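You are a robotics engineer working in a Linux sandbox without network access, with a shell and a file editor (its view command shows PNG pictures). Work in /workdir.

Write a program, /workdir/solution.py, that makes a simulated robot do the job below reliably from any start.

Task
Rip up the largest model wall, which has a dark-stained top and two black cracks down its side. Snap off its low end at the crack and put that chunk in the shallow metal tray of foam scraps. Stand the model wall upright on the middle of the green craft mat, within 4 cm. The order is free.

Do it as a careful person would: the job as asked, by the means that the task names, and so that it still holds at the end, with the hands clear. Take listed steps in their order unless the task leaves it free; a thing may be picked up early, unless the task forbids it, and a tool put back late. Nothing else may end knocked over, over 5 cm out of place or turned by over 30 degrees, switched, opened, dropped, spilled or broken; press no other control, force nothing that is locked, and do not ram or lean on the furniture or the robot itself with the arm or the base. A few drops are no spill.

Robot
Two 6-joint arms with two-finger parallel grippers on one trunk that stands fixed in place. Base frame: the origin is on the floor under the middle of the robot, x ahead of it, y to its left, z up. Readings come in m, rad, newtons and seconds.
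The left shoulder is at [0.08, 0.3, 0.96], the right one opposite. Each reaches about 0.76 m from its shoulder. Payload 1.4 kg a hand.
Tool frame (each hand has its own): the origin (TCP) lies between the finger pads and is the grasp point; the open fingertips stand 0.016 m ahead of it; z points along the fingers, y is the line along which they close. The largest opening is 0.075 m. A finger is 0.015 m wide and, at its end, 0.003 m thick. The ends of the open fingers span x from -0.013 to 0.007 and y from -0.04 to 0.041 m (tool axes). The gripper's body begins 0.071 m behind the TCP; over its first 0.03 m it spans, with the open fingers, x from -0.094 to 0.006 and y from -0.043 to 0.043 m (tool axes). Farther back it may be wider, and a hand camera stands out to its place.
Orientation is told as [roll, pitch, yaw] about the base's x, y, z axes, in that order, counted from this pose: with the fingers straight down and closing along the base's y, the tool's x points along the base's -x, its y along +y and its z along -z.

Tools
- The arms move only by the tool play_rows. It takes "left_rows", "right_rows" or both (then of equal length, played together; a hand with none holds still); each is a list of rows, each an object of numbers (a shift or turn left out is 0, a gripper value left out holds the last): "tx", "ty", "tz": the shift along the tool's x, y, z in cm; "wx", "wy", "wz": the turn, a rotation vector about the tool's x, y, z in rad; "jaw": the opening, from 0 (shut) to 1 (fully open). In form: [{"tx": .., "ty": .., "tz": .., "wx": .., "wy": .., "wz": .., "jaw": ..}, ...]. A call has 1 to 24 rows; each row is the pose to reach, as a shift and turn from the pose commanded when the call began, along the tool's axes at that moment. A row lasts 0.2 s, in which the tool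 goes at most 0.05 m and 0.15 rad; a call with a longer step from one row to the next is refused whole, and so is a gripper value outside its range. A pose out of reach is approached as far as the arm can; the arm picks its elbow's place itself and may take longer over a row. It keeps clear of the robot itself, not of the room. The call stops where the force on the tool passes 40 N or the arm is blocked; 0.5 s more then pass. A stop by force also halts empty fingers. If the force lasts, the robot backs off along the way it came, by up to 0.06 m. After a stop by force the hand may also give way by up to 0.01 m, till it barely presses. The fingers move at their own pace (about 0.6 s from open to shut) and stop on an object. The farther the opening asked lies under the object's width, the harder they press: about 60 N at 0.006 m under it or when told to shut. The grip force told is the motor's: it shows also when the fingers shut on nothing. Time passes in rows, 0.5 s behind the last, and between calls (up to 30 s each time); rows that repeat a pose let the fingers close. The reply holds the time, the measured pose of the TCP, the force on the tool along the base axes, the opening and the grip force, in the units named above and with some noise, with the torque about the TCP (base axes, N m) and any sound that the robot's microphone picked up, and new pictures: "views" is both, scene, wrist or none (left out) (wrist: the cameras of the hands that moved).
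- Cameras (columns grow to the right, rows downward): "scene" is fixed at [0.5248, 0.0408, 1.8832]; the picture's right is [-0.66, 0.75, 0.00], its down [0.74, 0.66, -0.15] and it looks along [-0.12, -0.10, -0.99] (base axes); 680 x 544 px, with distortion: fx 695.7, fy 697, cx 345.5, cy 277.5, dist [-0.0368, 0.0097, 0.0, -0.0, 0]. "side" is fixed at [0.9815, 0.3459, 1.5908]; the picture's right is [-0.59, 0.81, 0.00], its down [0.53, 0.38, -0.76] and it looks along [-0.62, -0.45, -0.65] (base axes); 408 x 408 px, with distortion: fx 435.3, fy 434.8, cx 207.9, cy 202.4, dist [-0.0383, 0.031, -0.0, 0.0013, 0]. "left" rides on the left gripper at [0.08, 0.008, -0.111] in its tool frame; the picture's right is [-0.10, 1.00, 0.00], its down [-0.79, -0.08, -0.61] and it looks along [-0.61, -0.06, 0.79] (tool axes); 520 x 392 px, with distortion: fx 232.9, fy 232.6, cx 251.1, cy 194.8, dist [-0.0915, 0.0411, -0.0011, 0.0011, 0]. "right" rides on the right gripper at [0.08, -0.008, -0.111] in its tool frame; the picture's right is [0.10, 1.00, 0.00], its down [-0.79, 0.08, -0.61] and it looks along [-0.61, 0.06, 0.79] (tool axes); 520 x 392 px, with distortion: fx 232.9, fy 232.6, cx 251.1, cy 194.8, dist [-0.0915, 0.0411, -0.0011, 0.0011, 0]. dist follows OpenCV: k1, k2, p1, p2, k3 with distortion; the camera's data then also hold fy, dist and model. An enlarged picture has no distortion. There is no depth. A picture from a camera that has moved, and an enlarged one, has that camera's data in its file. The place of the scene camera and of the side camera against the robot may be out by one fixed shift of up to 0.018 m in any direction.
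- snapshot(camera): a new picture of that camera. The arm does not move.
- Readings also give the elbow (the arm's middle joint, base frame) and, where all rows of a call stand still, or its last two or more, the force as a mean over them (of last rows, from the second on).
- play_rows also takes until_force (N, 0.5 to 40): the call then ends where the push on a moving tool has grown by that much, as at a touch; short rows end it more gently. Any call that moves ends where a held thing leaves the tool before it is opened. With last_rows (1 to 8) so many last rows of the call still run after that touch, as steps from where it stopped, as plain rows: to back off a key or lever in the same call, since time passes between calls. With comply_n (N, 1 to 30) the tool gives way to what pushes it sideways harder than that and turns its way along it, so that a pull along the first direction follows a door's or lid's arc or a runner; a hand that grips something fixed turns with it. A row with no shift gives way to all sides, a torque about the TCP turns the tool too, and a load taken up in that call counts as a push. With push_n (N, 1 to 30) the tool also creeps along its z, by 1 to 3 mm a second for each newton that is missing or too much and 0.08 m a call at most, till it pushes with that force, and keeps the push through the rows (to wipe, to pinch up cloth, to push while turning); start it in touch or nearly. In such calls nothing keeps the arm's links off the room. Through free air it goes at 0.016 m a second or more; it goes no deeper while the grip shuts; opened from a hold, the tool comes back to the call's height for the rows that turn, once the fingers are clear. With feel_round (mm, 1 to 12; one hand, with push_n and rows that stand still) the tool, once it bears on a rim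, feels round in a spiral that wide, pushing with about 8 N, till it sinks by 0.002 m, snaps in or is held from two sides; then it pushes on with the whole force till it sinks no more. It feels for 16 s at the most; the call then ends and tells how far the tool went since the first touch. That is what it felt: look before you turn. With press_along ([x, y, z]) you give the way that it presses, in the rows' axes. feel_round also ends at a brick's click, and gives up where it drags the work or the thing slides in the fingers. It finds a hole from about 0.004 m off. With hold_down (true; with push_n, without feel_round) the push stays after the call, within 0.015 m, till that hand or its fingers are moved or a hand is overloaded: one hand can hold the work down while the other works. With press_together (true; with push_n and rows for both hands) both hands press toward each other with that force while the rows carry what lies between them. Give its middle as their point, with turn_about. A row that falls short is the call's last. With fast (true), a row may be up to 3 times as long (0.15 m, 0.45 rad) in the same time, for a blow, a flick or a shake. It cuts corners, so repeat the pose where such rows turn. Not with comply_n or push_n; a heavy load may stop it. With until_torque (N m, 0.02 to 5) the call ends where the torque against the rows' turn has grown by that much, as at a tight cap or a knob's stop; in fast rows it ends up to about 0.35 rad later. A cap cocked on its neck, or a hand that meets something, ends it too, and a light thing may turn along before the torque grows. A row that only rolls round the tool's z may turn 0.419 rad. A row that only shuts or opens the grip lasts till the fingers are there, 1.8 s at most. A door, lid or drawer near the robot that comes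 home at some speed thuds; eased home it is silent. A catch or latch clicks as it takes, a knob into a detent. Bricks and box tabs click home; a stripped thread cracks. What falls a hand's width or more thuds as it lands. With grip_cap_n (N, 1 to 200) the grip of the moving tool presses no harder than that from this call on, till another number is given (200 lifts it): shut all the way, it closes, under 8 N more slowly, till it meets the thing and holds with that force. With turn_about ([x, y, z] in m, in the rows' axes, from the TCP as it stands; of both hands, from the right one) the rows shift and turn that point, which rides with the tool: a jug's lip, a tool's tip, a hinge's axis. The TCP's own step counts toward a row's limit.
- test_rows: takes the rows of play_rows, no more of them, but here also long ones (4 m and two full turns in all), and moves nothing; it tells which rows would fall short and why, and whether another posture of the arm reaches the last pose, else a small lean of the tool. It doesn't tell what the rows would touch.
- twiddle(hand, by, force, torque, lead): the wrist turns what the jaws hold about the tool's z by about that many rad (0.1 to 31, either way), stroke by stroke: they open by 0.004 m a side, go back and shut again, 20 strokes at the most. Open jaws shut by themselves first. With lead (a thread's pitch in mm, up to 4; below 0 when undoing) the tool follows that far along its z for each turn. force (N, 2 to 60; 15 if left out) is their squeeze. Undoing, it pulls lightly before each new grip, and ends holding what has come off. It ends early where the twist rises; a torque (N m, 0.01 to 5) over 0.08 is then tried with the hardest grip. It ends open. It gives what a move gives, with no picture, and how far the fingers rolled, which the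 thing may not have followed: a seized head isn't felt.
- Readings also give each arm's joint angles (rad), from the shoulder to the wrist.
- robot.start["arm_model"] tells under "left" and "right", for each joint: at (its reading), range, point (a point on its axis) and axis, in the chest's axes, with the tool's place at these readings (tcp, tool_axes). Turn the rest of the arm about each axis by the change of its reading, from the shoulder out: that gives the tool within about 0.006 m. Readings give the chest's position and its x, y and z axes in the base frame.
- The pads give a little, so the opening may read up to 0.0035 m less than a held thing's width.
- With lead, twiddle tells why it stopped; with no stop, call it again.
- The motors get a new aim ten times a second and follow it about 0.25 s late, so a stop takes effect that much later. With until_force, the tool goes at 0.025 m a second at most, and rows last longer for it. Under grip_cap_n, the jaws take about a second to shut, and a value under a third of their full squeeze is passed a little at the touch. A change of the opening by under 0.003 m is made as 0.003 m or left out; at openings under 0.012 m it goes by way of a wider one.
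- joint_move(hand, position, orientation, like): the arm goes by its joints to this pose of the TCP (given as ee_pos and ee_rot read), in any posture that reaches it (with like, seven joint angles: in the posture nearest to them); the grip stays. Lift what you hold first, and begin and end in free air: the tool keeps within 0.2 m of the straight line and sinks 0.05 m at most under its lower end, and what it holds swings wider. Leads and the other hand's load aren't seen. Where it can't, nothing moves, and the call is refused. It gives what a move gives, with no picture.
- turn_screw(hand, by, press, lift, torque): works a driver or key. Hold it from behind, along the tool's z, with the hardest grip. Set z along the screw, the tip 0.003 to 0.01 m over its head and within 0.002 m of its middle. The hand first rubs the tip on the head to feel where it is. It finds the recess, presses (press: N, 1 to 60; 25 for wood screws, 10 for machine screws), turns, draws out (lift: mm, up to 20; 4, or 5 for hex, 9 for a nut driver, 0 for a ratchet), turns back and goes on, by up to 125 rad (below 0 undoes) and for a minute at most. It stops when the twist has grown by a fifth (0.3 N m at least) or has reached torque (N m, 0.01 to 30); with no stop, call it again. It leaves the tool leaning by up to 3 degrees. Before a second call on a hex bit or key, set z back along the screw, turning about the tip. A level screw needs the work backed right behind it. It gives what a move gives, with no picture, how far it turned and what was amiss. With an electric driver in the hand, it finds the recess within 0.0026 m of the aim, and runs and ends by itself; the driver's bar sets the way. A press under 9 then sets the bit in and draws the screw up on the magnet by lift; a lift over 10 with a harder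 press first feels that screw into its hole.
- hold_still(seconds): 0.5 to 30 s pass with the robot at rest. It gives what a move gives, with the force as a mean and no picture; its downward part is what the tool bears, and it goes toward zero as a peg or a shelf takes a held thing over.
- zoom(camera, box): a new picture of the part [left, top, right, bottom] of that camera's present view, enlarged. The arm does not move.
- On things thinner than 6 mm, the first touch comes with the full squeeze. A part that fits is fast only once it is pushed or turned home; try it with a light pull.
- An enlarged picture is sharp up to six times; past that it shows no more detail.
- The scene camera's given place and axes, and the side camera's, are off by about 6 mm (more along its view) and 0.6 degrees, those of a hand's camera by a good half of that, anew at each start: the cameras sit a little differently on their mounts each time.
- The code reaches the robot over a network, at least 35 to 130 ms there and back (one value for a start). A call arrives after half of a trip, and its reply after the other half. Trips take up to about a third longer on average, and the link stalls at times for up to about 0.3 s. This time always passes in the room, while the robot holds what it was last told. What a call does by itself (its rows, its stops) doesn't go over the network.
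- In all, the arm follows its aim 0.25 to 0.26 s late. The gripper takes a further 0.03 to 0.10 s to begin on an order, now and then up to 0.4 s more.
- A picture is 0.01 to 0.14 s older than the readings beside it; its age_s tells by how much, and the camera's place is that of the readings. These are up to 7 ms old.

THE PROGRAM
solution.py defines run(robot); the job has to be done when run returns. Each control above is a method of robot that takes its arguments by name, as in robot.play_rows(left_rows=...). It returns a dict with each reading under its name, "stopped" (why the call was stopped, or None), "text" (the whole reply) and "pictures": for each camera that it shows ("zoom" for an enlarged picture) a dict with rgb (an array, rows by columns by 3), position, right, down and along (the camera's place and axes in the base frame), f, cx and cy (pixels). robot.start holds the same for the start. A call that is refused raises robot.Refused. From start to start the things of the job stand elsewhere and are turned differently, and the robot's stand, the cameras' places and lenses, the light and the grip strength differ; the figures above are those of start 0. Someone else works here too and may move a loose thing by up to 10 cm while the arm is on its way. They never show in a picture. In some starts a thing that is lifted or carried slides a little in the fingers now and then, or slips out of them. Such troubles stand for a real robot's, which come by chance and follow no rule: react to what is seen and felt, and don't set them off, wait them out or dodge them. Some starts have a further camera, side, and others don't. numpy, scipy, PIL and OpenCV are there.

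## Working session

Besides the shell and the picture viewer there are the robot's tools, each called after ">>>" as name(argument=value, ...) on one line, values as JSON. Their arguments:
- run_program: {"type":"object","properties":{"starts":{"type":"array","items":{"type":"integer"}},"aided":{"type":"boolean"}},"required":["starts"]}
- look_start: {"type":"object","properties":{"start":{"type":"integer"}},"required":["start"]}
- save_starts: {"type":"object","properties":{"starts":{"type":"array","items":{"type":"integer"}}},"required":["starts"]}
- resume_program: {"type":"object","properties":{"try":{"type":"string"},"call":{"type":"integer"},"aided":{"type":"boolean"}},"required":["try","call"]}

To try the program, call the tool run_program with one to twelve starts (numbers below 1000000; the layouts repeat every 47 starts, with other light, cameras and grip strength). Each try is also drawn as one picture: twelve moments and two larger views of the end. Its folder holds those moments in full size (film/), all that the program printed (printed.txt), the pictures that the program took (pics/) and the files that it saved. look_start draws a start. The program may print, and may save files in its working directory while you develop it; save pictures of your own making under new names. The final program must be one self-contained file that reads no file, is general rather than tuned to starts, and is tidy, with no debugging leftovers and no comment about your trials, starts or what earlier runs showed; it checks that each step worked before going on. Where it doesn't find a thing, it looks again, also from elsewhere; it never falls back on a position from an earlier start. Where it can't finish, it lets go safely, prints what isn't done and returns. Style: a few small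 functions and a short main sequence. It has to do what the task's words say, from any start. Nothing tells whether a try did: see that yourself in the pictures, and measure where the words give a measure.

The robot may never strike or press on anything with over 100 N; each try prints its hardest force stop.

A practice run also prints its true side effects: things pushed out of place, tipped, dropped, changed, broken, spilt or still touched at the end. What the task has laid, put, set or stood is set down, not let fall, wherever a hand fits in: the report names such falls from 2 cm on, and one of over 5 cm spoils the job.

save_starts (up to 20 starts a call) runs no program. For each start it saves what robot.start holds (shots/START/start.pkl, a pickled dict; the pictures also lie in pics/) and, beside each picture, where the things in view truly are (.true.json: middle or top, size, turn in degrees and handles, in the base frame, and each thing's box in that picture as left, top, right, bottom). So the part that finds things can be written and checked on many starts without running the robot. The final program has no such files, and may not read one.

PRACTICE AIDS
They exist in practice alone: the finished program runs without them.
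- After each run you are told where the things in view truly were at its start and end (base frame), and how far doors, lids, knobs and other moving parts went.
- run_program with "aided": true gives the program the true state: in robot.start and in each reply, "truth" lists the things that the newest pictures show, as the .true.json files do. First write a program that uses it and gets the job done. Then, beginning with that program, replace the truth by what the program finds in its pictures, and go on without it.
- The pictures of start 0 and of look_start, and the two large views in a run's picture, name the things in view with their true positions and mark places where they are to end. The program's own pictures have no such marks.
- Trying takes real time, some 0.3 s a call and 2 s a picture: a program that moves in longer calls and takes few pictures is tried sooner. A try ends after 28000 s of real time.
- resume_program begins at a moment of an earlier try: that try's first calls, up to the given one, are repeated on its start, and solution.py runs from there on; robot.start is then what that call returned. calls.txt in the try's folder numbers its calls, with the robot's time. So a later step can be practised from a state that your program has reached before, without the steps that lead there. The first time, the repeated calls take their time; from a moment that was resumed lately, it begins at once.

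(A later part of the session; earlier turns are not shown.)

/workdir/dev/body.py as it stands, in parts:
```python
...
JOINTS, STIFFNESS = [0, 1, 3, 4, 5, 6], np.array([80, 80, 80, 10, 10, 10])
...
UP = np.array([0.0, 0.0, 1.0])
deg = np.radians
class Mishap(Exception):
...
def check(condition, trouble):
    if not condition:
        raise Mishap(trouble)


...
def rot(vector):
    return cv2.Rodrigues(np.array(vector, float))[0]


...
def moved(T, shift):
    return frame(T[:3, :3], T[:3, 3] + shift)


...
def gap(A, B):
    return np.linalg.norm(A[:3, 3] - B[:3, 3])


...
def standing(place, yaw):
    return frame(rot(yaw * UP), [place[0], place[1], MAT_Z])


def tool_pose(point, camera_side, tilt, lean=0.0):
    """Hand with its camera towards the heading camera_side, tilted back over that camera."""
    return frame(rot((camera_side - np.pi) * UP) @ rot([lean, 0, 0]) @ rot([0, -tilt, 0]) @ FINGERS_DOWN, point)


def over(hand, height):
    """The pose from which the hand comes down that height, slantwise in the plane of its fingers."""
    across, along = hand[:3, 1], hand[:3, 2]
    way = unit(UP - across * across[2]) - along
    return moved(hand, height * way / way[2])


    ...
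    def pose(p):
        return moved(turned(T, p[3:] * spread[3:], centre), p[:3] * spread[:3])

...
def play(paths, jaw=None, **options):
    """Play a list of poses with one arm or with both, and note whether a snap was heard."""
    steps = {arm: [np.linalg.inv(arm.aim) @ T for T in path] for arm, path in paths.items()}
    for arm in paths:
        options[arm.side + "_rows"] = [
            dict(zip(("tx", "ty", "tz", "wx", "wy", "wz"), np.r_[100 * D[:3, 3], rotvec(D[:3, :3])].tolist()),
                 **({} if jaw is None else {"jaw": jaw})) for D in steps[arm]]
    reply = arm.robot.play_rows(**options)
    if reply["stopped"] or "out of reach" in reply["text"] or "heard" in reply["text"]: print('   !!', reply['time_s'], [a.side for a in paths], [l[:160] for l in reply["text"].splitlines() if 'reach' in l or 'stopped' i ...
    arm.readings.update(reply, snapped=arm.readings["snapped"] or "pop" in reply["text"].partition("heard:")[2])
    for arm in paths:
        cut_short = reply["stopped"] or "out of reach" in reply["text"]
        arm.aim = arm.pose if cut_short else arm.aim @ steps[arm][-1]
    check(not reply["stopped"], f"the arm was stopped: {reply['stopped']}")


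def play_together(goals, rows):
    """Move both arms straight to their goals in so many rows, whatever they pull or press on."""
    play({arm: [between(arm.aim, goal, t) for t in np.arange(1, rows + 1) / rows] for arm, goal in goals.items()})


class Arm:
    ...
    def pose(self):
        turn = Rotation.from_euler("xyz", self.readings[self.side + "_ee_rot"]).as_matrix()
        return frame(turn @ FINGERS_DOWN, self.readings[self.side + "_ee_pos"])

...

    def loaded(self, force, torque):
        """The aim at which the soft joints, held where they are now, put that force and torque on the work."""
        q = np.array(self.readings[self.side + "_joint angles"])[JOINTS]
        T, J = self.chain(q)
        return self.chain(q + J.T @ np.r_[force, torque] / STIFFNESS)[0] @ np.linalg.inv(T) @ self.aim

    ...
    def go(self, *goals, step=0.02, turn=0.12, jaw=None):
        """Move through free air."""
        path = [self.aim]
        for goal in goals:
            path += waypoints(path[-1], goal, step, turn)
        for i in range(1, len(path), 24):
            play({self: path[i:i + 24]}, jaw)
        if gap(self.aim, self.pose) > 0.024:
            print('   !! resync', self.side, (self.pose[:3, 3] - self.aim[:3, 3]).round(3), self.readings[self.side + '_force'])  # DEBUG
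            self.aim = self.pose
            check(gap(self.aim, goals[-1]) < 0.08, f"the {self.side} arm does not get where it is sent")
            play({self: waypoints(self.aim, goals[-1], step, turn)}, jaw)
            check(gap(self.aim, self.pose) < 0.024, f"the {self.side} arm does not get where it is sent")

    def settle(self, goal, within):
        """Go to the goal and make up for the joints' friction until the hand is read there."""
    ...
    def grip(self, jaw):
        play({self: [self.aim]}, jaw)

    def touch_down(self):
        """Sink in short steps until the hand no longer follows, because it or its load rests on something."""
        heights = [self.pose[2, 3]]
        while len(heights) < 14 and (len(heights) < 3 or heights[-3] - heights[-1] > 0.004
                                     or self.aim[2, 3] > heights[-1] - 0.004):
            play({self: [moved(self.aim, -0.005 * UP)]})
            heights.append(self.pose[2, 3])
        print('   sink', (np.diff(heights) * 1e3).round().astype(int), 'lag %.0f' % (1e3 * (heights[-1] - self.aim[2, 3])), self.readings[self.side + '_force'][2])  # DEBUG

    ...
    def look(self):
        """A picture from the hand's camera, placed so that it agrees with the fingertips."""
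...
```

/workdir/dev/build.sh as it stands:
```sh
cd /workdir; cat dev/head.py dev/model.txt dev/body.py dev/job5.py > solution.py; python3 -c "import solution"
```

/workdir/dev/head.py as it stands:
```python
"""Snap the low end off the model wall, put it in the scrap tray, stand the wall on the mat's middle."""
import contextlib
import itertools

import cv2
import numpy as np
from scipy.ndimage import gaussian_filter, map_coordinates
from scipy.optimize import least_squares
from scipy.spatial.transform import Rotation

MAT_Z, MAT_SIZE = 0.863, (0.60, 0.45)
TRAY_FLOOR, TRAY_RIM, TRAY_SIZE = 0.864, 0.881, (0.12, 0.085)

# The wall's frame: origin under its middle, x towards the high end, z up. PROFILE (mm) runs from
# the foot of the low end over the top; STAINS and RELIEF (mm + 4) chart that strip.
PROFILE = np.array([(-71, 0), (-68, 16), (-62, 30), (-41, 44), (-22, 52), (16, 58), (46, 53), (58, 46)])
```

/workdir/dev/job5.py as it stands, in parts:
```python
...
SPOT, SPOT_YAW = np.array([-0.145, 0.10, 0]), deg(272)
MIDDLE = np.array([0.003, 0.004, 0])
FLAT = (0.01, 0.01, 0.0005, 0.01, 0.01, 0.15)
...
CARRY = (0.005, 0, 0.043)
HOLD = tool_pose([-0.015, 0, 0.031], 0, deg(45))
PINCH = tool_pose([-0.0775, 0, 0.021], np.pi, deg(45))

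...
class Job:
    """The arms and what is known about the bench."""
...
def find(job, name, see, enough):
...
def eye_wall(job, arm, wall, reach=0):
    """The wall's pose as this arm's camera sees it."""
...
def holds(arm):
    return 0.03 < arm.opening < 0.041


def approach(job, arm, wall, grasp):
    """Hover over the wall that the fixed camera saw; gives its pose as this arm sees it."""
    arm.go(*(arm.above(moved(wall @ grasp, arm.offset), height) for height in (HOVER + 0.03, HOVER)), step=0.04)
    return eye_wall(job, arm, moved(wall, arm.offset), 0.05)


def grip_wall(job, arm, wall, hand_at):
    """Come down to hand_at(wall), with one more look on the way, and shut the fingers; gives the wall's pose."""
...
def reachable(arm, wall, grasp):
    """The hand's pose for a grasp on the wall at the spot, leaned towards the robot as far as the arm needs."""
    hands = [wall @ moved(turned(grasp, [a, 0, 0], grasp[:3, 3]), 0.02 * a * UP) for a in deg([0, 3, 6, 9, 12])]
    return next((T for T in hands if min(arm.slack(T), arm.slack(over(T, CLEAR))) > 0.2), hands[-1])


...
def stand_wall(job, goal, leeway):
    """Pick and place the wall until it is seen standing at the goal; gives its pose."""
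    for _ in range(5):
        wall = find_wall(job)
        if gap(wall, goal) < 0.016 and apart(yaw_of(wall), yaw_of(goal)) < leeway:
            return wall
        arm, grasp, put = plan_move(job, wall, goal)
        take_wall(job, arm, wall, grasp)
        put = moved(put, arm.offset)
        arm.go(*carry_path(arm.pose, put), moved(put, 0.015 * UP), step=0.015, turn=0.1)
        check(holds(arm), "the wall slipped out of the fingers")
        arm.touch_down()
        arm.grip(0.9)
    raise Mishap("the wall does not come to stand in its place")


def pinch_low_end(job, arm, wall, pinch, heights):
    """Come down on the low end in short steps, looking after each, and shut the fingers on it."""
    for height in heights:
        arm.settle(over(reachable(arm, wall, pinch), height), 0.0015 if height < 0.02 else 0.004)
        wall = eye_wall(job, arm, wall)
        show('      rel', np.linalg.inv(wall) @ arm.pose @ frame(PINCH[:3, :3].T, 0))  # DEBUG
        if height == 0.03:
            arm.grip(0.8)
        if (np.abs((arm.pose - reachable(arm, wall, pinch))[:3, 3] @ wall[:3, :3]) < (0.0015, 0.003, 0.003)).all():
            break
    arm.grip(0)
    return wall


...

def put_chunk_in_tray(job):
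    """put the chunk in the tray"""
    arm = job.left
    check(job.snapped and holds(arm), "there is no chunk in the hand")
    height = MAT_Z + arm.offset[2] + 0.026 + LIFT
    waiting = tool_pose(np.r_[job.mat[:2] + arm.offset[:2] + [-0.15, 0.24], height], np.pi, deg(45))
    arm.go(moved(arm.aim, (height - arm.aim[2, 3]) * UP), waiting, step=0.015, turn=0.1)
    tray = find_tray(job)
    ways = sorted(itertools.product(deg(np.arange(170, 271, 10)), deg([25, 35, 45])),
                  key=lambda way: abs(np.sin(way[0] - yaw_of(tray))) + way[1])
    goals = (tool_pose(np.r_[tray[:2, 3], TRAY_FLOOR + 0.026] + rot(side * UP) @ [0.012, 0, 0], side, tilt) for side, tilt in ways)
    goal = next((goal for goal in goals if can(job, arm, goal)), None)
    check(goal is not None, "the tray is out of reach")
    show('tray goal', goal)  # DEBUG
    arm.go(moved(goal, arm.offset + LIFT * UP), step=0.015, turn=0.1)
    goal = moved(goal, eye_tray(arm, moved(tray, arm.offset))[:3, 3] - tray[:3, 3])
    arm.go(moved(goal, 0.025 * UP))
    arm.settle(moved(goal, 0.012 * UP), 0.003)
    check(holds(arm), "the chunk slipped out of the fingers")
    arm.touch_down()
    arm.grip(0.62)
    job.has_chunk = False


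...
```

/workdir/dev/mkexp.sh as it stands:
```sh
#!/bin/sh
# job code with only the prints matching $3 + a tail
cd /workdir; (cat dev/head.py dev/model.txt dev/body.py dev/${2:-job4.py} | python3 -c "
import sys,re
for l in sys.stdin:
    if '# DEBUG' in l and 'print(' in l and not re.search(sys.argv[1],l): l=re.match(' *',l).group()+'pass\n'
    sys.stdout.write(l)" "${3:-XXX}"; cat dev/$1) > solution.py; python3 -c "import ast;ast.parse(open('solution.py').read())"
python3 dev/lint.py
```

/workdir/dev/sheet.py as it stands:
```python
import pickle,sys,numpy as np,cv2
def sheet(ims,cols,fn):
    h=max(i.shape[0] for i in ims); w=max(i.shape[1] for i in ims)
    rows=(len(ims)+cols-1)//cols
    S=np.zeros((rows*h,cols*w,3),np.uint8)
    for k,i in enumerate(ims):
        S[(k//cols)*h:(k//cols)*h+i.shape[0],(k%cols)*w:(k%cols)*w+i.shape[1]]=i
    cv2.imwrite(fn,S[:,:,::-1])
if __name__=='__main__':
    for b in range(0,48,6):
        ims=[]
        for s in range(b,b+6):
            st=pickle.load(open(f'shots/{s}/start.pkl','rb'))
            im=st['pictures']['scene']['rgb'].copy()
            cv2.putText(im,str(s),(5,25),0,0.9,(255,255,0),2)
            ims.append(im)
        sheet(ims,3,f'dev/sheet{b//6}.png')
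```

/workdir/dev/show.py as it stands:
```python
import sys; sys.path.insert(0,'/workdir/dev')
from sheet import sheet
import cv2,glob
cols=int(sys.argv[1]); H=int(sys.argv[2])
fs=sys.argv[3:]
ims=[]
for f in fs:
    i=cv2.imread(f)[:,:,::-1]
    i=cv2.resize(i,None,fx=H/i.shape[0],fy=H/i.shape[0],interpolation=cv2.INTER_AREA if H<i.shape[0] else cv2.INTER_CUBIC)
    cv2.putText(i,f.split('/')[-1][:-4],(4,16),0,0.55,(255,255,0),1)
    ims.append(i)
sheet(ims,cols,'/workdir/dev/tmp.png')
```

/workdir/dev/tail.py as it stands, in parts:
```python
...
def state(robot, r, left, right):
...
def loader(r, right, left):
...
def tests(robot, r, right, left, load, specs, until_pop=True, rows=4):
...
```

```bash
cd /workdir && cat runs/060_start7/calls.txt | awk '{print $1,$2,substr($4,1,4)}' | tr '\n' ';'; ls runs/060_start7/pics/*.png | tr '\n' ' ' | sed 's/runs.060_start7.pics.//g'
```

```text
1 2.0 play;2 3.3 play;3 5.1 play;4 6.4 play;5 6.5 snap;6 7.3 snap;7 7.3 snap;8 7.4 snap;9 12.3 play;10 12.3 snap;11 14.4 play;12 16.8 play;13 16.8 snap;14 20.0 play;15 20.0 snap;16 22.0 play;17 22.1 snap;18 23.5 play;19 24.3 play;20 25.9 play;21 30.9 play;22 31.9 play;23 32.6 play;24 33.6 play;25 34.9 play;26 38.9 play;27 39.0 snap;28 46.0 play;29 46.1 snap;30 47.2 play;31 51.2 play;32 51.2 snap;33 56.7 play;34 56.7 snap;35 57.9 play;36 57.9 snap;37 59.4 play;38 60.2 play;39 61.0 play;40 62.6 play;41 64.8 play;42 65.5 play;43 66.4 play;44 67.2 play;45 68.0 play;46 68.8 play;47 69.7 play;48 71.3 play;49 75.4 play;50 75.5 snap;51 80.5 play;52 80.6 snap;53 81.8 play;54 81.9 snap;55 83.7 play;56 84.5 play;57 86.4 play;58 90.8 play;59 90.8 snap;60 92.9 play;61 93.7 play;62 94.4 play;63 94.5 snap;64 96.7 play;65 96.8 snap;66 97.8 play;67 98.5 play;68 98.6 snap;69 99.8 play;70 100.5 play;71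 101.3 play;72 102.0 play;73 102.8 play;74 103.5 play;75 104.3 play;76 105.1 play;77 105.1 snap;78 106.6 play;79 107.6 play;80 108.3 play;81 109.1 play;82 109.9 play;83 110.6 play;84 111.4 play;85 112.1 play;86 112.9 play;87 113.0 snap;88 113.8 play;89 114.5 play;90 115.3 play;91 116.0 play;92 116.8 play;93 117.7 play;94 118.5 play;95 118.6 snap;96 119.6 play;97 120.4 play;98 121.1 play;99 121.9 play;100 122.7 play;101 123.4 play;102 124.2 play;103 124.2 snap;104 125.7 play;105 127.1 play;106 127.2 snap;107 129.3 play;108 129.4 snap;109 131.5 play;110 131.6 snap;000_left.png 000_right.png 000_scene.png 000_side.png 006_scene.png 007_right.png 008_left.png 009_scene.png 011_right.png 015_scene.png 017_right.png 020_right.png 032_scene.png 035_right.png 039_scene.png 042_right.png 044_right.png 061_scene.png 064_right.png 066_right.png 072_left.png 077_left.png 079_left.png 083_left.png 093_left.png 104_left.png 113_left.png 122_left.png 125_left.png 128_left.png 130_left.png 
```

View /workdir/runs/060_start7/film.png

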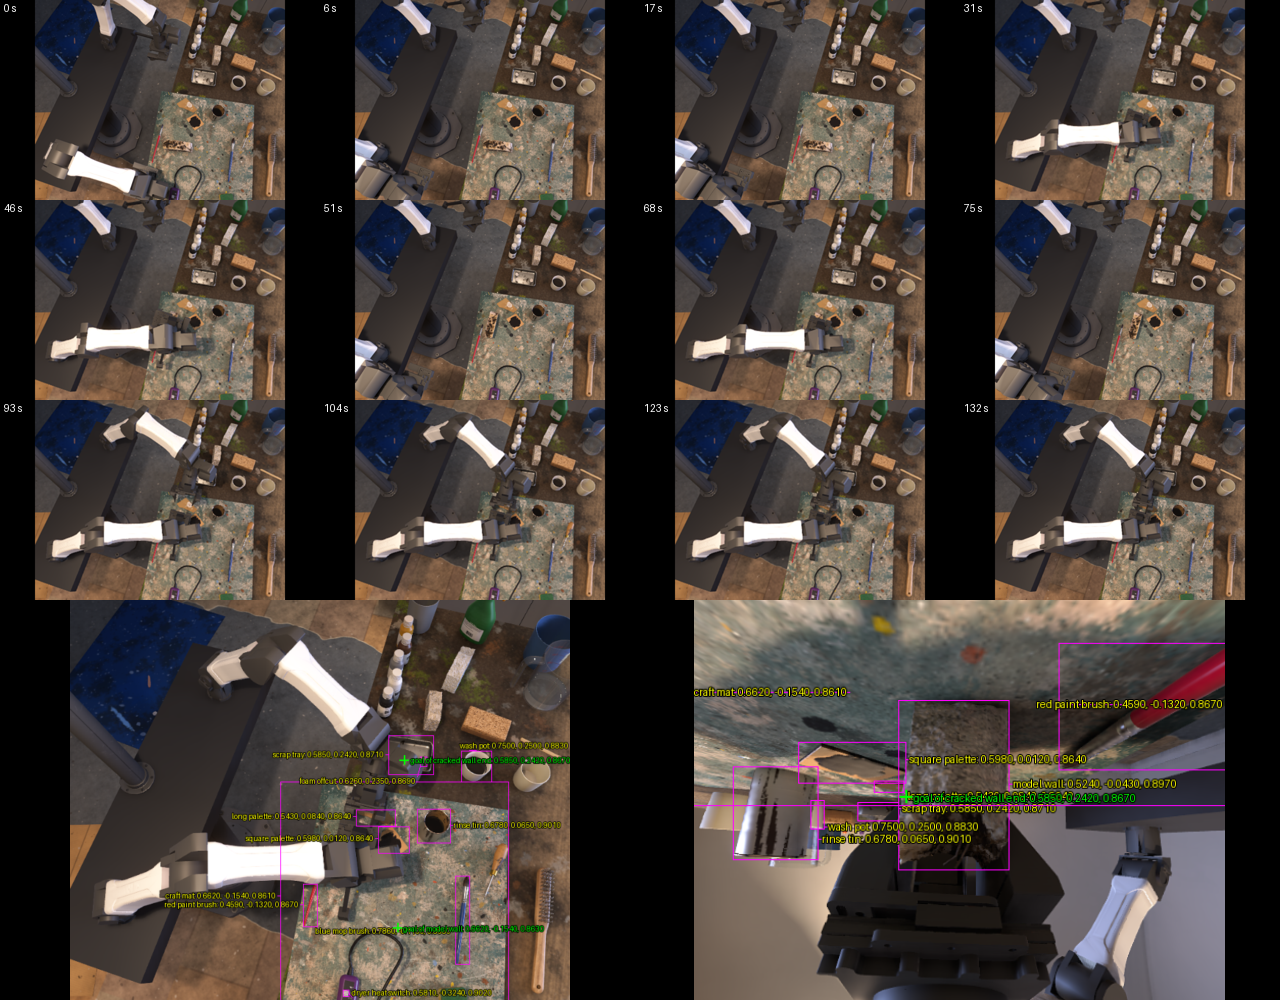

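```bash
cd /workdir && python3 - <<'EOF'
import re
s=open('dev/body.py').read()
s=s.replace('''    arm.readings.update(reply, snapped=arm.readings["snapped"] or "pop" in reply["text"].partition("heard:")[2])
''','''    sounds = re.findall("pop|snap", reply["text"].partition("heard:")[2])
    arm.readings.update(reply, snapped=sounds[-1] == "pop" if sounds else arm.readings["snapped"])
''')
open('dev/body.py','w').write(s)
s=open('dev/head.py').read()
s=s.replace('import itertools\n','import itertools\nimport re\n')
open('dev/head.py','w').write(s)
EOF
cat > dev/x6.py <<'EOF'


def sweep(job, wall, extra):
    left = job.left
    out, first = [], None
    for k in range(22):
        wall = eye_wall(job, left, wall)
        a = (np.linalg.inv(wall) @ left.pose)[:3, 3] * 1e3
        left.grip(0)
        out.append(f'{a[0]:.1f},{a[2]:.0f}:{left.opening * 1e3:.0f}')
        if holds(left) and first is None: first = a[0]
        if first is not None and a[0] >= first + extra: break
        left.grip(0.8)
        left.go(moved(left.aim, wall[:3, :3] @ [0.0015, 0, np.clip(0.021 - a[2] / 1e3, -0.002, 0.002) / 2]))
    print(*out)
    return wall


def come(job, seen, x):
    left = job.left
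    far = moved(PINCH, [x - PINCH[0, 3], 0, 0])
    for height in (0.055, 0.03, 0.015, 0):
        left.settle(over(reachable(left, seen, far), height), 0.003)
        seen = eye_wall(job, left, seen)
    return seen


def run(robot):
    job = Job(robot)
    job.mat = find(job, "mat", see_mat, 0.25)[:3, 3]
    for arm in job.arms:
        arm.look()
    wall = stand_wall(job, standing(job.mat + SPOT, SPOT_YAW), deg(12))
    left, right, r = job.left, job.right, job.readings
    grip_wall(job, right, approach(job, right, wall, HOLD), lambda T: reachable(right, T, HOLD))
    seen = come(job, approach(job, left, wall, moved(PINCH, [-0.02, 0, 0])), -0.097)
    seen = sweep(job, seen, 2)
    load = loader(r, right, left)
    home = {a: a.aim for a in job.arms}
    print('loose', r['snapped'])
    tests(robot, r, right, left, load, [dict(f=0, pull=p, press=3) for p in (6, 10, 14, 18, 0)] + [dict(f=f) for f in (6, 10, 14, 18, 22)])
    if r['snapped']:
        play_together({right: home[right], left: moved(home[left], -0.03 * seen[:3, 0] + 0.02 * UP)}, 8)
        print(state(robot, r, left, right))
        left.go(moved(left.aim, -0.03 * seen[:3, 0] + [-0.03, 0, 0]))
        left.grip(1)
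        job.skin = tuple(part[..., 18:, :] if part.shape[-1] == 3 else part[:, 18:] for part in job.skin)
        left.go(over(left.aim, 0.04))
        sweep(job, come(job, seen, -0.088), 0)
EOF
cat dev/x_base.py dev/x6.py > dev/tail.py; sh dev/mkexp.sh tail.py job5.py '!!| cal '
```

```text
(no output)
```

>>> run_program(starts=[7,0,1], aided=true)

```text
start 7: the program crashed; ended at 141 s after 146 calls; force stops 0; side effects: craft mat is still touched; wall is still touched; picture: runs/061_start7/film.png
truly, at the start (base frame, m): cracked wall end middle [0.607, -0.113, 0.88], turned -168.0 degrees; scrap tray middle [0.585, 0.242, 0.871], turned 6.0 degrees; model wall middle [0.544, -0.125, 0.895], turned -168.0 degrees; middle of the craft mat top [0.662, -0.154, 0.863], turned 90.0 degrees; dryer heat switch middle [0.581, -0.324, 0.902], slid to 0.01 (shut 0.0, open 0.02); red paint brush middle [0.459, -0.132, 0.867], turned 91.0 degrees; black paint bottle middle [0.5, 0.35, 0.909], turned 65.0 degrees; lid middle [0.5, 0.35, 0.953], turned 65.0 degrees; white paint bottle middle [0.508, 0.408, 0.909], turned 77.0 degrees; lid middle [0.508, 0.408, 0.953], turned 77.0 degrees; foam offcut middle [0.549, 0.248, 0.869], turned -84.0 degrees; grey paint bottle middle [0.5, 0.466, 0.909], turned 89.0 degrees; hair dryer middle [0.637, -0.369, 0.9], turned 6.0 degrees; lid middle [0.5, 0.466, 0.953], turned 89.0 degrees; foam offcut middle [0.557, 0.219, 0.869], turned -84.0 degrees; umber paint bottle middle [0.508, 0.524, 0.909], turned 101.0 degrees
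truly, at the end (base frame, m): cracked wall end middle [0.448, 0.072, 0.88], turned -90.0 degrees; scrap tray middle [0.585, 0.242, 0.871], turned 6.0 degrees; model wall middle [0.517, -0.051, 0.897], turned -88.0 degrees; middle of the craft mat top [0.662, -0.154, 0.863], turned 90.0 degrees; long palette middle [0.543, 0.084, 0.864], turned 90.0 degrees; red paint brush middle [0.459, -0.132, 0.867], turned 91.0 degrees; square palette middle [0.598, 0.012, 0.864], turned 90.0 degrees; craft mat middle [0.662, -0.154, 0.861], turned 90.0 degrees; rinse tin middle [0.678, 0.065, 0.901], turned 90.0 degrees; foam offcut middle [0.557, 0.219, 0.869], turned -84.0 degrees; foam offcut middle [0.549, 0.248, 0.869], turned -84.0 degrees; foam offcut middle [0.626, 0.235, 0.869], turned -84.0 degrees; blue mop brush middle [0.786, -0.11, 0.868], turned 94.0 degrees; dryer heat switch middle [0.581, -0.324, 0.902], slid to 0.01 (shut 0.0, open 0.02); black paint bottle middle [0.5, 0.35, 0.909], turned 65.0 degrees; awl middle [0.836, 0.011, 0.871], turned -99.0 degrees
truly, parts that move: dryer heat switch slides from 0 (shut) to 20 (open) mm: 10 at the start, 10 to 10 on the way, 10 at the end; dryer speed switch slides from 0 (shut) to 20 (open) mm: 0 at the start, 0 to 0 on the way, 0 at the end
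   cal right 0.83 [-5.25  0.5  -3.5 ]
   cal right 0.85 [-5.5  0.5 -4. ]
   cal left 0.93 [-4.    5.25  0.  ]
   cal left 0.94 [-4.25  5.5  -0.75]
-95.8,22:0 -92.5,21:0 -93.6,21:0 -96.0,22:0 -90.8,21:0 -92.6,22:0 -93.3,24:36 -86.9,24:36
loose False
{'f': 0, 'pull': 6, 'press': 3} [-6 -2 -1] [-6  2  2] lag [(25, 6), (43, 8)] span 70 w 36.0 d [-64.1  -2.8 -15. ] yaw 0 tilt 10 10 foot 0.863 0.863
{'f': 0, 'pull': 10, 'press': 3} [ 2 -7  2] [4 9 6] lag [(43, 10), (64, 12)] span 74 w 36.0 d [-64.1  -2.8 -15. ] yaw 0 tilt 10 10 foot 0.863 0.863
{'f': 0, 'pull': 14, 'press': 3} [  4 -11   1] [-10  10   2] lag [(62, 14), (85, 16)] span 76 w 36.0 d [-64.1  -2.8 -15. ] yaw 0 tilt 10 10 foot 0.863 0.863
{'f': 0, 'pull': 18, 'press': 3} [  1 -16   0] [-6 14  4] lag [(80, 18), (106, 20)] span 80 w 36.0 d [-64.1  -2.8 -15. ] yaw 0 tilt 9 10 foot 0.863 0.863
{'f': 0, 'pull': 0, 'press': 3} [2 0 1] [0 0 4] lag [(5, 1), (20, 3)] span 61 w 36.0 d [-64.1  -2.8 -15. ] yaw 0 tilt 9 9 foot 0.863 0.863
{'f': 6} [ -8   2 -10] [ 0  0 10] lag [(30, 5), (45, 7)] span 60 w 36.0 d [-64.1  -2.8 -15. ] yaw 0 tilt 10 10 foot 0.863 0.863
{'f': 10} [ 1  0 -9] [ 2  2 13] lag [(52, 9), (71, 11)] span 60 w 36.0 d [-64.1  -2.8 -15. ] yaw 0 tilt 10 10 foot 0.863 0.863
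{'f': 14} [  1   0 -11] [-2 -1 16] lag [(74, 12), (96, 16)] span 60 w 36.0 d [-64.1  -2.8 -15. ] yaw 0 tilt 10 10 foot 0.863 0.863
   !! 105.3 ['left', 'right'] ['heard: pop']
{'f': 18} [ 5 -1  0] [-4 -1 22] lag [(18, 3), (118, 21)] span 81 w 36.0 d [-36.9   4.3  64. ] yaw -4 tilt 10 12 foot 0.863 0.943
[-10   1  -1] [-9 -4 -1] lag [(6, 0), (6, 0)] span 84 w 36.0 d [-87.6  -8.4   6. ] yaw -2 tilt 9 11 foot 0.863 0.883
Traceback (most recent call last):
  File "solution.py", line 869, in run
    sweep(job, come(job, seen, -0.088), 0)
    ~~~~~^^^^^^^^^^^^^^^^^^^^^^^^^^^^^^^^^
  File "solution.py", line 827, in sweep
    wall = eye_wall(job, left, wall)
  File "solution.py", line 538, in eye_wall
    check(score > 0.6, "the wall is not where it was")
    ~~~~~^^^^^^^^^^^^^^^^^^^^^^^^^^^^^^^^^^^^^^^^^^^^^
  File "solution.py", line 62, in check
    raise Mishap(trouble)
<run_path>.Mishap: the wall is not where it was

start 0: the program ran to its end; ended at 122 s after 113 calls; force stops 0; side effects: wall is still touched; picture: runs/061_start0/film.png
truly, at the start (base frame, m): cracked wall end middle [0.461, -0.107, 0.881], turned -20.0 degrees; scrap tray middle [0.518, 0.143, 0.871], turned 83.0 degrees; model wall middle [0.521, -0.131, 0.896], turned -20.0 degrees; middle of the craft mat top [0.612, -0.254, 0.863], turned 90.0 degrees; red paint brush middle [0.409, -0.232, 0.867], turned 91.0 degrees; black paint bottle middle [0.45, 0.25, 0.909], turned 65.0 degrees; white paint bottle middle [0.458, 0.308, 0.909], turned 77.0 degrees; grey paint bottle middle [0.45, 0.366, 0.909], turned 89.0 degrees; lid middle [0.45, 0.25, 0.953], turned 65.0 degrees; lid middle [0.458, 0.308, 0.953], turned 77.0 degrees; lid middle [0.45, 0.366, 0.953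], turned 89.0 degrees; umber paint bottle middle [0.458, 0.424, 0.909], turned 101.0 degrees; lid middle [0.458, 0.424, 0.953], turned 101.0 degrees; ochre paint bottle middle [0.45, 0.482, 0.909], turned 113.0 degrees; lid middle [0.45, 0.482, 0.953], turned 113.0 degrees; foam offcut middle [0.534, 0.181, 0.869], turned -7.0 degrees
truly, at the end (base frame, m): cracked wall end middle [0.424, -0.031, 0.881], turned -85.0 degrees; scrap tray middle [0.518, 0.143, 0.871], turned 83.0 degrees; model wall middle [0.467, -0.151, 0.895], turned -86.0 degrees; middle of the craft mat top [0.612, -0.254, 0.863], turned 90.0 degrees; long palette middle [0.493, -0.016, 0.864], turned 90.0 degrees; square palette middle [0.548, -0.091, 0.864], turned 90.0 degrees; red paint brush middle [0.409, -0.232, 0.867], turned 91.0 degrees; rinse tin middle [0.628, -0.035, 0.901], turned 90.0 degrees; craft mat middle [0.612, -0.254, 0.861], turned 90.0 degrees; foam offcut middle [0.504, 0.109, 0.869], turned -7.0 degrees; foam offcut middle [0.534, 0.111, 0.869], turned -7.0 degrees; foam offcut middle [0.534, 0.181, 0.869], turned -7.0 degrees; blue mop brush middle [0.736, -0.21, 0.868], turned 94.0 degrees; dryer heat switch middle [0.531, -0.424, 0.902], slid to 0.01 (shut 0.0, open 0.02); awl middle [0.786, -0.089, 0.871], turned -99.0 degrees; wash pot middle [0.7, 0.15, 0.883], turned 90.0 degrees
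truly, parts that move: dryer heat switch slides from 0 (shut) to 20 (open) mm: 10 at the start, 10 to 10 on the way, 10 at the end; dryer speed switch slides from 0 (shut) to 20 (open) mm: 0 at the start, 0 to 0 on the way, 0 at the end
   cal left 0.80 [0.  1.  2.5]
   cal left 0.67 [1.75 1.5  0.5 ]
   !! 27.6 ['left'] ['heard: pop']
   !! 29.0 ['left'] ['heard: snap']
   cal right 0.90 [-2.    2.75 -2.25]
   cal right 0.90 [-1.5   3.   -2.25]
-98.1,20:0 -97.5,20:0 -95.7,20:0 -95.3,20:0 -92.7,20:0 -92.1,20:0 -94.9,20:0 -93.1,20:35 -90.9,20:36
loose False
{'f': 0, 'pull': 6, 'press': 3} [ 4 -5  1] [-4  4  3] lag [(32, 7), (33, 7)] span 71 w 35.7 d [-64.2  -0.5 -15. ] yaw 0 tilt 0 0 foot 0.863 0.863
{'f': 0, 'pull': 10, 'press': 3} [ 3 -7  2] [0 7 4] lag [(52, 11), (50, 10)] span 74 w 35.7 d [-64.2  -0.5 -15. ] yaw 0 tilt 0 0 foot 0.863 0.863
{'f': 0, 'pull': 14, 'press': 3} [  2 -13   1] [ 2 11  3] lag [(73, 15), (68, 14)] span 77 w 35.7 d [-64.2  -0.5 -15. ] yaw 0 tilt 0 0 foot 0.863 0.863
{'f': 0, 'pull': 18, 'press': 3} [ -3 -10   0] [-5 15  5] lag [(94, 20), (86, 18)] span 79 w 35.7 d [-64.2  -0.5 -15. ] yaw 0 tilt 0 0 foot 0.863 0.863
{'f': 0, 'pull': 0, 'press': 3} [-4  2  0] [5 0 5] lag [(4, 0), (15, 2)] span 63 w 35.7 d [-64.2  -0.5 -15. ] yaw 0 tilt 0 0 foot 0.863 0.863
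{'f': 6} [ 1 -1 -5] [ 4 -1 10] lag [(39, 7), (35, 6)] span 63 w 35.7 d [-64.2  -0.5 -14. ] yaw 0 tilt 0 0 foot 0.863 0.863
   !! 103.8 ['left', 'right'] ['heard: pop']
{'f': 10} [ 6 -1 -6] [-1 -2 14] lag [(62, 11), (57, 10)] span 63 w 35.7 d [-64.    2.5  -8. ] yaw 0 tilt 0 1 foot 0.863 0.870
[ 4 -3 -1] [ 0 -2  1] lag [(5, 0), (4, 0)] span 88 w 35.7 d [-88.4  -2.8  -6. ] yaw -1 tilt 0 1 foot 0.863 0.871
-82.0,21:36

start 1: the program ran to its end; ended at 172 s after 169 calls; force stops 0; side effects: wall is still touched; picture: runs/061_start1/film.png
truly, at the start (base frame, m): cracked wall end middle [0.592, -0.066, 0.88], turned -105.0 degrees; scrap tray middle [0.488, 0.176, 0.871], turned 7.0 degrees; model wall middle [0.575, -0.128, 0.895], turned -105.0 degrees; middle of the craft mat top [0.612, -0.204, 0.863], turned 90.0 degrees; red paint brush middle [0.409, -0.182, 0.867], turned 91.0 degrees; black paint bottle middle [0.45, 0.3, 0.909], turned 65.0 degrees; lid middle [0.45, 0.3, 0.953], turned 65.0 degrees; white paint bottle middle [0.458, 0.358, 0.909], turned 77.0 degrees; lid middle [0.458, 0.358, 0.953], turned 77.0 degrees; grey paint bottle middle [0.45, 0.416, 0.909], turned 89.0 degrees; foam offcut middle [0.452, 0.181, 0.869], turned -82.0 degrees; dryer speed switch middle [0.537, -0.426, 0.91], slid to 0.0 (shut 0.0, open 0.02); lid middle [0.45, 0.416, 0.953], turned 89.0 degrees; foam offcut middle [0.461, 0.153, 0.869], turned -83.0 degrees; umber paint bottle middle [0.458, 0.474, 0.909], turned 101.0 degrees; craft mat middle [0.612, -0.204, 0.861], turned 90.0 degrees
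truly, at the end (base frame, m): cracked wall end middle [0.431, -0.007, 0.868], turned 49.0 degrees; scrap tray middle [0.488, 0.176, 0.871], turned 7.0 degrees; model wall middle [0.468, -0.102, 0.896], turned -88.0 degrees; middle of the craft mat top [0.612, -0.204, 0.863], turned 90.0 degrees; long palette middle [0.493, 0.034, 0.864], turned 90.0 degrees; square palette middle [0.547, -0.038, 0.864], turned 89.0 degrees; red paint brush middle [0.409, -0.182, 0.867], turned 91.0 degrees; foam offcut middle [0.43, 0.082, 0.861], turned 140.0 degrees; rinse tin middle [0.628, 0.015, 0.901], turned 90.0 degrees; foam offcut middle [0.461, 0.153, 0.869], turned -83.0 degrees; craft mat middle [0.612, -0.204, 0.861], turned 90.0 degrees; foam offcut middle [0.529, 0.17, 0.869], turned -83.0 degrees; foam offcut middle [0.452, 0.181, 0.869], turned -82.0 degrees; blue mop brush middle [0.736, -0.16, 0.868], turned 94.0 degrees; dryer heat switch middle [0.531, -0.374, 0.902], slid to 0.01 (shut 0.0, open 0.02); awl middle [0.786, -0.039, 0.871], turned -99.0 degrees
truly, parts that move: dryer speed switch slides from 0 (shut) to 20 (open) mm: 0 at the start, 0 to 0 on the way, 0 at the end; dryer heat switch slides from 0 (shut) to 20 (open) mm: 10 at the start, 10 to 10 on the way, 10 at the end
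   cal right 0.65 [-0.5   1.75 -0.75]
   cal right 0.68 [ 0.    1.75 -1.75]
   !! 35.2 ['right'] ['heard: pop']
   cal left 0.91 [-4.    1.25 -2.  ]
   cal left 0.92 [-5.75  1.5  -2.75]
   !! 95.8 ['left'] ['heard: snap']
-99.3,23:0 -95.4,24:0 -92.7,22:0 -93.9,23:0 -90.4,21:0 -88.7,22:0 -87.9,22:0 -86.2,20:35 -88.3,21:36 -85.5,21:36 -81.7,21:36
loose False
{'f': 0, 'pull': 6, 'press': 3} [-5  0  0] [2 5 5] lag [(30, 6), (36, 7)] span 61 w 35.9 d [-65.    1.4 -15. ] yaw 0 tilt 4 4 foot 0.863 0.863
{'f': 0, 'pull': 10, 'press': 3} [ 2 -9  0] [0 9 4] lag [(50, 11), (53, 11)] span 63 w 35.9 d [-65.    1.4 -15. ] yaw 0 tilt 4 4 foot 0.863 0.863
{'f': 0, 'pull': 14, 'press': 3} [  2 -12   2] [ 5 11  4] lag [(69, 15), (71, 15)] span 67 w 35.9 d [-65.    0.3 -15. ] yaw 1 tilt 4 4 foot 0.863 0.863
{'f': 0, 'pull': 18, 'press': 3} [ -5 -12   1] [ 1 14  4] lag [(89, 19), (88, 18)] span 69 w 35.9 d [-65.    0.3 -15. ] yaw 1 tilt 4 4 foot 0.863 0.863
{'f': 0, 'pull': 0, 'press': 3} [-4  3  0] [-1 -1  2] lag [(4, 0), (18, 3)] span 52 w 35.9 d [-65.    1.4 -15. ] yaw 0 tilt 4 4 foot 0.863 0.863
{'f': 6} [ 1  0 -4] [ 0 -1  7] lag [(40, 7), (43, 8)] span 53 w 35.9 d [-65.    1.4 -15. ] yaw 0 tilt 4 4 foot 0.863 0.863
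{'f': 10} [-11   7  -8] [-4  0 13] lag [(70, 12), (68, 13)] span 54 w 35.9 d [-65.    0.3 -14. ] yaw 1 tilt 4 4 foot 0.863 0.863
   !! 123.1 ['left', 'right'] ['heard: pop']
{'f': 14} [-6  6 -7] [ 2  0 17] lag [(90, 16), (94, 17)] span 57 w 35.9 d [-64.9   5.3  -4. ] yaw 1 tilt 3 5 foot 0.863 0.874
[-3 -1  1] [-7 -1  0] lag [(3, 0), (4, 0)] span 77 w 35.9 d [-86.1  -1.    0. ] yaw 1 tilt 4 4 foot 0.863 0.878
-87.7,22:0 -92.8,21:0 -97.7,22:0 -90.2,21:0 -82.8,20:0 -90.2,22:0 -85.4,23:0 -89.5,22:0 -86.5,22:0 -84.7,22:36
```

```bash
cd /workdir
python3 - <<'EOF'
import json,glob,numpy as np
for s in (7,0,1):
    fs=sorted(glob.glob(f'runs/061_start{s}/pics/*_left.json'))
    P=np.array([json.load(open(f))['position'] for f in fs])*1e3
    A=np.array([json.load(open(f))['along'] for f in fs])
    tcp=P+A*137
    print(s,[ (f[-13:-10],)+tuple(np.round(t-tcp[5],1).tolist()) for f,t in list(zip(fs,tcp))[5:19]])
EOF
```

```text
7 [('060', 0.0, 0.0, 0.0), ('064', -5.4, -13.2, -13.3), ('065', -5.3, -13.2, -13.2), ('069', -7.5, -14.0, -13.9), ('074', -7.5, -15.4, -14.0), ('079', -10.0, -15.0, -13.7), ('083', -9.8, -17.4, -13.7), ('088', -9.4, -17.5, -12.6), ('092', -9.4, -19.8, -12.3), ('097', -5.6, -20.9, -12.6), ('100', -4.0, -16.9, -16.2), ('103', -3.6, -15.7, -17.0), ('105', -3.6, -14.6, -17.5), ('107', -3.3, -13.6, -17.7)]
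0 [('044', 0.0, 0.0, 0.0), ('049', 4.2, -11.9, -23.2), ('051', 2.3, -16.0, -41.8), ('054', 2.5, -23.9, -55.2), ('055', 2.5, -23.9, -55.2), ('060', 2.6, -24.2, -55.5), ('065', 2.7, -25.7, -55.6), ('069', 3.5, -26.7, -55.7), ('074', 2.5, -28.6, -55.6), ('079', 1.8, -29.9, -55.7), ('084', 2.4, -30.4, -55.5), ('089', 3.2, -31.8, -55.6), ('093', 2.7, -33.0, -55.1), ('097', 5.8, -29.5, -56.5)]
1 [('063', 0.0, 0.0, 0.0), ('067', 1.6, -6.4, -16.2), ('068', 1.6, -6.4, -16.2), ('072', 2.3, -9.6, -15.1), ('077', 3.4, -11.3, -15.8), ('082', 3.1, -13.2, -15.6), ('086', 2.0, -14.3, -17.2), ('091', 2.4, -15.8, -17.1), ('095', 2.6, -17.2, -16.9), ('100', 4.0, -19.2, -16.6), ('105', 2.7, -20.6, -16.8), ('109', 2.4, -21.7, -16.5), ('114', 2.7, -23.0, -16.0), ('117', 5.1, -19.4, -17.2)]
```

```bash
cd /workdir && python3 - <<'EOF'
import json,glob,numpy as np
for s in (0,1):
    fs=sorted(glob.glob(f'runs/061_start{s}/pics/*_left.json'))
    P=np.array([json.load(open(f))['position'] for f in fs])*1e3
    A=np.array([json.load(open(f))['along'] for f in fs])
    tcp=P+A*137
    out=[]
    for f,t in list(zip(fs,tcp))[5:]:
        out.append(f[-13:-10]+':%.1f,%.1f'%tuple((t-tcp[5])[1:]))
    print(s,*out)
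EOF
python3 dev/show.py 3 392 runs/061_start1/pics/100_left.png runs/061_start1/pics/114_left.png $(ls runs/061_start1/pics/*_left.png | tail -1)
```

```text
0 044:0.0,0.0 049:-11.9,-23.2 051:-16.0,-41.8 054:-23.9,-55.2 055:-23.9,-55.2 060:-24.2,-55.5 065:-25.7,-55.6 069:-26.7,-55.7 074:-28.6,-55.6 079:-29.9,-55.7 084:-30.4,-55.5 089:-31.8,-55.6 093:-33.0,-55.1 097:-29.5,-56.5 099:-27.9,-57.7 101:-26.5,-58.1 103:-25.4,-59.0 106:-33.1,-55.5 108:-33.5,-53.2 110:-34.3,-45.6 113:-7.3,-46.8 120:-11.0,0.8 124:-19.8,-23.5 127:-29.7,-38.9 131:-49.2,-53.9 132:-49.3,-54.2
1 063:0.0,0.0 067:-6.4,-16.2 068:-6.4,-16.2 072:-9.6,-15.1 077:-11.3,-15.8 082:-13.2,-15.6 086:-14.3,-17.2 091:-15.8,-17.1 095:-17.2,-16.9 100:-19.2,-16.6 105:-20.6,-16.8 109:-21.7,-16.5 114:-23.0,-16.0 117:-19.4,-17.2 120:-18.2,-17.9 122:-16.5,-19.2 124:-15.1,-20.0 126:-23.5,-16.1 129:-23.9,-14.0 131:-23.6,-12.9 133:-23.7,-1.0 135:0.8,-1.8 142:8.7,38.2 147:-14.9,11.9 150:-38.2,-4.6 153:-22.7,-16.1 154:-22.7,-16.1 159:-21.3,-16.4 163:-21.3,-15.8 168:-22.0,-16.4 172:-22.7,-16.3 176:-23.7,-14.8 181:-26.1,-13.3 185:-26.6,-15.5 190:-28.4,-15.2 194:-32.2,-15.4
```

View /workdir/dev/tmp.png

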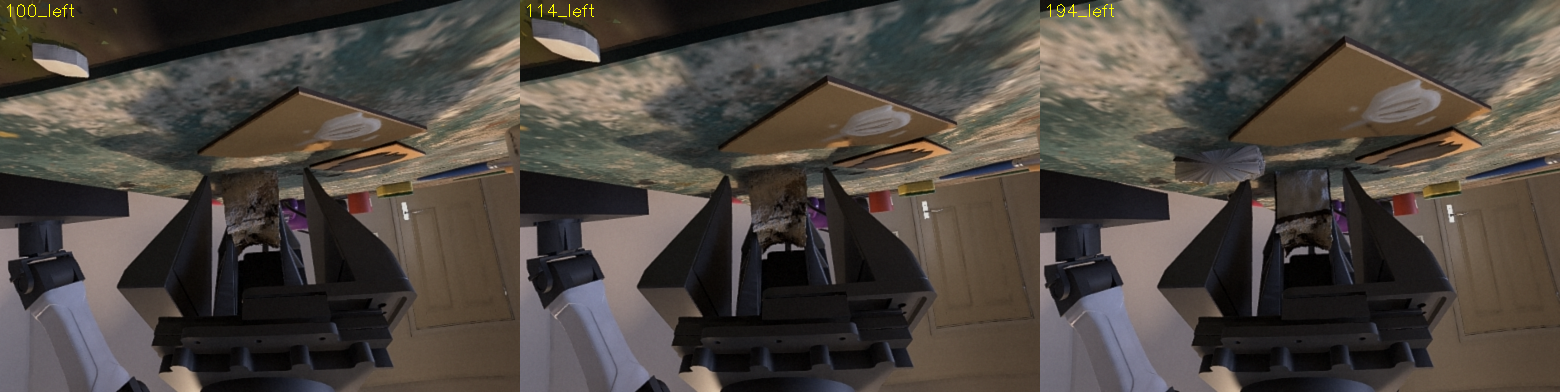

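```bash
cd /workdir && cp dev/body.py dev/body_v4.py && python3 - <<'EOF'
s=open('dev/body.py').read()
s=s.replace('''    def loaded(self, force, torque):
        """The aim at which the soft joints, held where they are now, put that force and torque on the work."""''','''    def loaded(self, force, lever):
        """The aim at which the soft joints, held where they are now, exert the force at that lever from the TCP."""''')
s=s.replace("J.T @ np.r_[force, torque] / STIFFNESS","J.T @ np.r_[force, np.cross(lever, force)] / STIFFNESS")
s=s.replace("gap(self.aim, self.pose) > 0.024","gap(self.aim, self.pose) > 0.03").replace("gap(self.aim, self.pose) < 0.024","gap(self.aim, self.pose) < 0.03")
s=s.replace('''        play({self: [self.aim]}, jaw)
''','''        play({self: [self.aim]}, jaw, grip_cap_n=200)
''')
s=s.replace('''    def touch_down(self):''','''    def touch_down(self, squeeze=200):''')
s=s.replace('''            play({self: [moved(self.aim, -0.005 * UP)]})''','''            play({self: [moved(self.aim, -0.005 * UP)]}, grip_cap_n=squeeze)''')
s=s.replace("self.readings[self.side + '_force'][2])  # DEBUG","self.readings[self.side + '_force'][2], self.readings[self.side + '_finger_force'], self.readings['time_s'])  # DEBUG")
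open('dev/body.py','w').write(s)

s=open('dev/job5.py').read()
a=s.index('def pinch_low_end'); b=s.index('def put_chunk_in_tray')
s=s[:a]+'''def pinch_low_end(job, wall):
    """Creep up to the low end until the closing fingers catch its edge, and pinch it a step farther in."""
    arm = job.left

    def catches(step):
        arm.grip(0.75)
        arm.go(moved(arm.aim, step * wall[:3, 0]))
        arm.grip(0.35)
        print('  probe %.1f %.1f %.1f:' % tuple(1e3 * (np.linalg.inv(wall) @ arm.pose)[:3, 3]), arm.opening)  # DEBUG
        return holds(arm)

    for height in (0.055, 0.03, 0.015, 0):
        wall = eye_wall(job, arm, wall) if height < 0.05 else wall
        arm.settle(over(reachable(arm, wall, PINCH), height), 0.003)
    check(not all(catches(step) for step in (0, -0.008, -0.005, -0.005)), "the fingers don't clear the low end")
    check(any(catches(0.0025) for _ in range(10)) and catches(0.003), "the fingers missed the low end")
    arm.grip(0)
    return wall


def snap(job, wall):
    """Hold the wall down, lift the pinched end ever harder until it gives, and draw it away."""
    left, right, outward = job.left, job.right, -wall[:3, 0]
    pinch, hold, span, height = left.aim, right.aim, gap(left.pose, right.pose), left.pose[2, 3]
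    loads = [{left: left.loaded(force * (UP + 0.4 * outward), -0.02 * outward),
              right: right.loaded(-1.25 * force * UP, 0.02 * outward)} for force in np.arange(5, 30, 2)]
    for k, load in enumerate(loads):
        if job.readings["snapped"] or left.pose[2, 3] > height + 0.025:
            break
        play_together(load, 3)
    print('  lifted', 3 + 2 * k, 'rise %.0f' % (1e3 * (left.pose[2, 3] - height)), rel(job))  # DEBUG
    play_together({left: moved(pinch, 0.04 * outward + 0.015 * UP), right: hold}, 10)
    print('  drawn %.0f' % (1e3 * (gap(left.pose, right.pose) - span)), left.opening, rel(job))  # DEBUG
    check(gap(left.pose, right.pose) > span + 0.02 and holds(left), "the low end did not come away")


def rel(job):  # DEBUG
    if 'truth' in job.robot.start:  # DEBUG
        t = {t['name']: t for t in job.robot.snapshot(camera='left')['truth']}  # DEBUG
        a, b = t.get('model wall'), t.get('cracked wall end')  # DEBUG
        return ((rot(-deg(a['yaw']) * UP) @ (np.array(b['centre']) - a['centre']) * 1e3).round(), int(b['yaw'] - a['yaw']), a['tilt'], b['tilt']) if a and b else None  # DEBUG


def snap_off_end(job):
    """snap the low end off the wall"""
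    job.mat = find(job, "mat", see_mat, 0.25)[:3, 3]
    for arm in job.arms:
        arm.look()
    wall = stand_wall(job, standing(job.mat + SPOT, SPOT_YAW), deg(12))
    left, right = job.left, job.right
    grip_wall(job, right, approach(job, right, wall, HOLD), lambda T: reachable(right, T, HOLD))
    seen = pinch_low_end(job, approach(job, left, wall, PINCH))
    snap(job, seen)
    left.offset = seen[:3, 3] - wall[:3, 3]
    job.snapped = job.has_chunk = True
    job.skin = tuple(part[..., 18:, :] if part.shape[-1] == 3 else part[:, 18:] for part in job.skin)
    right.grip(0.9)


'''+s[b:]
s=s.replace("HOLD = tool_pose([-0.015, 0, 0.031]","HOLD = tool_pose([-0.02, 0, 0.031]").replace("PINCH = tool_pose([-0.0775, 0, 0.021]","PINCH = tool_pose([-0.097, 0, 0.022]")
s=s.replace("0.03 < arm.opening < 0.041","0.031 < arm.opening < 0.041")
s=s.replace('''        arm.touch_down()
        arm.grip(0.9)
''','''        arm.touch_down(squeeze=8)
        arm.grip(0.9)
''')
s=s.replace("MIDDLE = np.array([0.003, 0.004, 0])","MIDDLE = np.array([0.003, -0.002, 0])")
s=s.replace("rot(side * UP) @ [0.012, 0, 0]","rot(side * UP) @ [0.022, 0, 0]")
open('dev/job6.py','w').write(s)
EOF
: > dev/none.py; sh dev/mkexp.sh none.py job6.py '!!|sink|probe|lifted|drawn|plan'; sed -i 's/job5.py/job6.py/' dev/build.sh
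```

```text
(no output)
```

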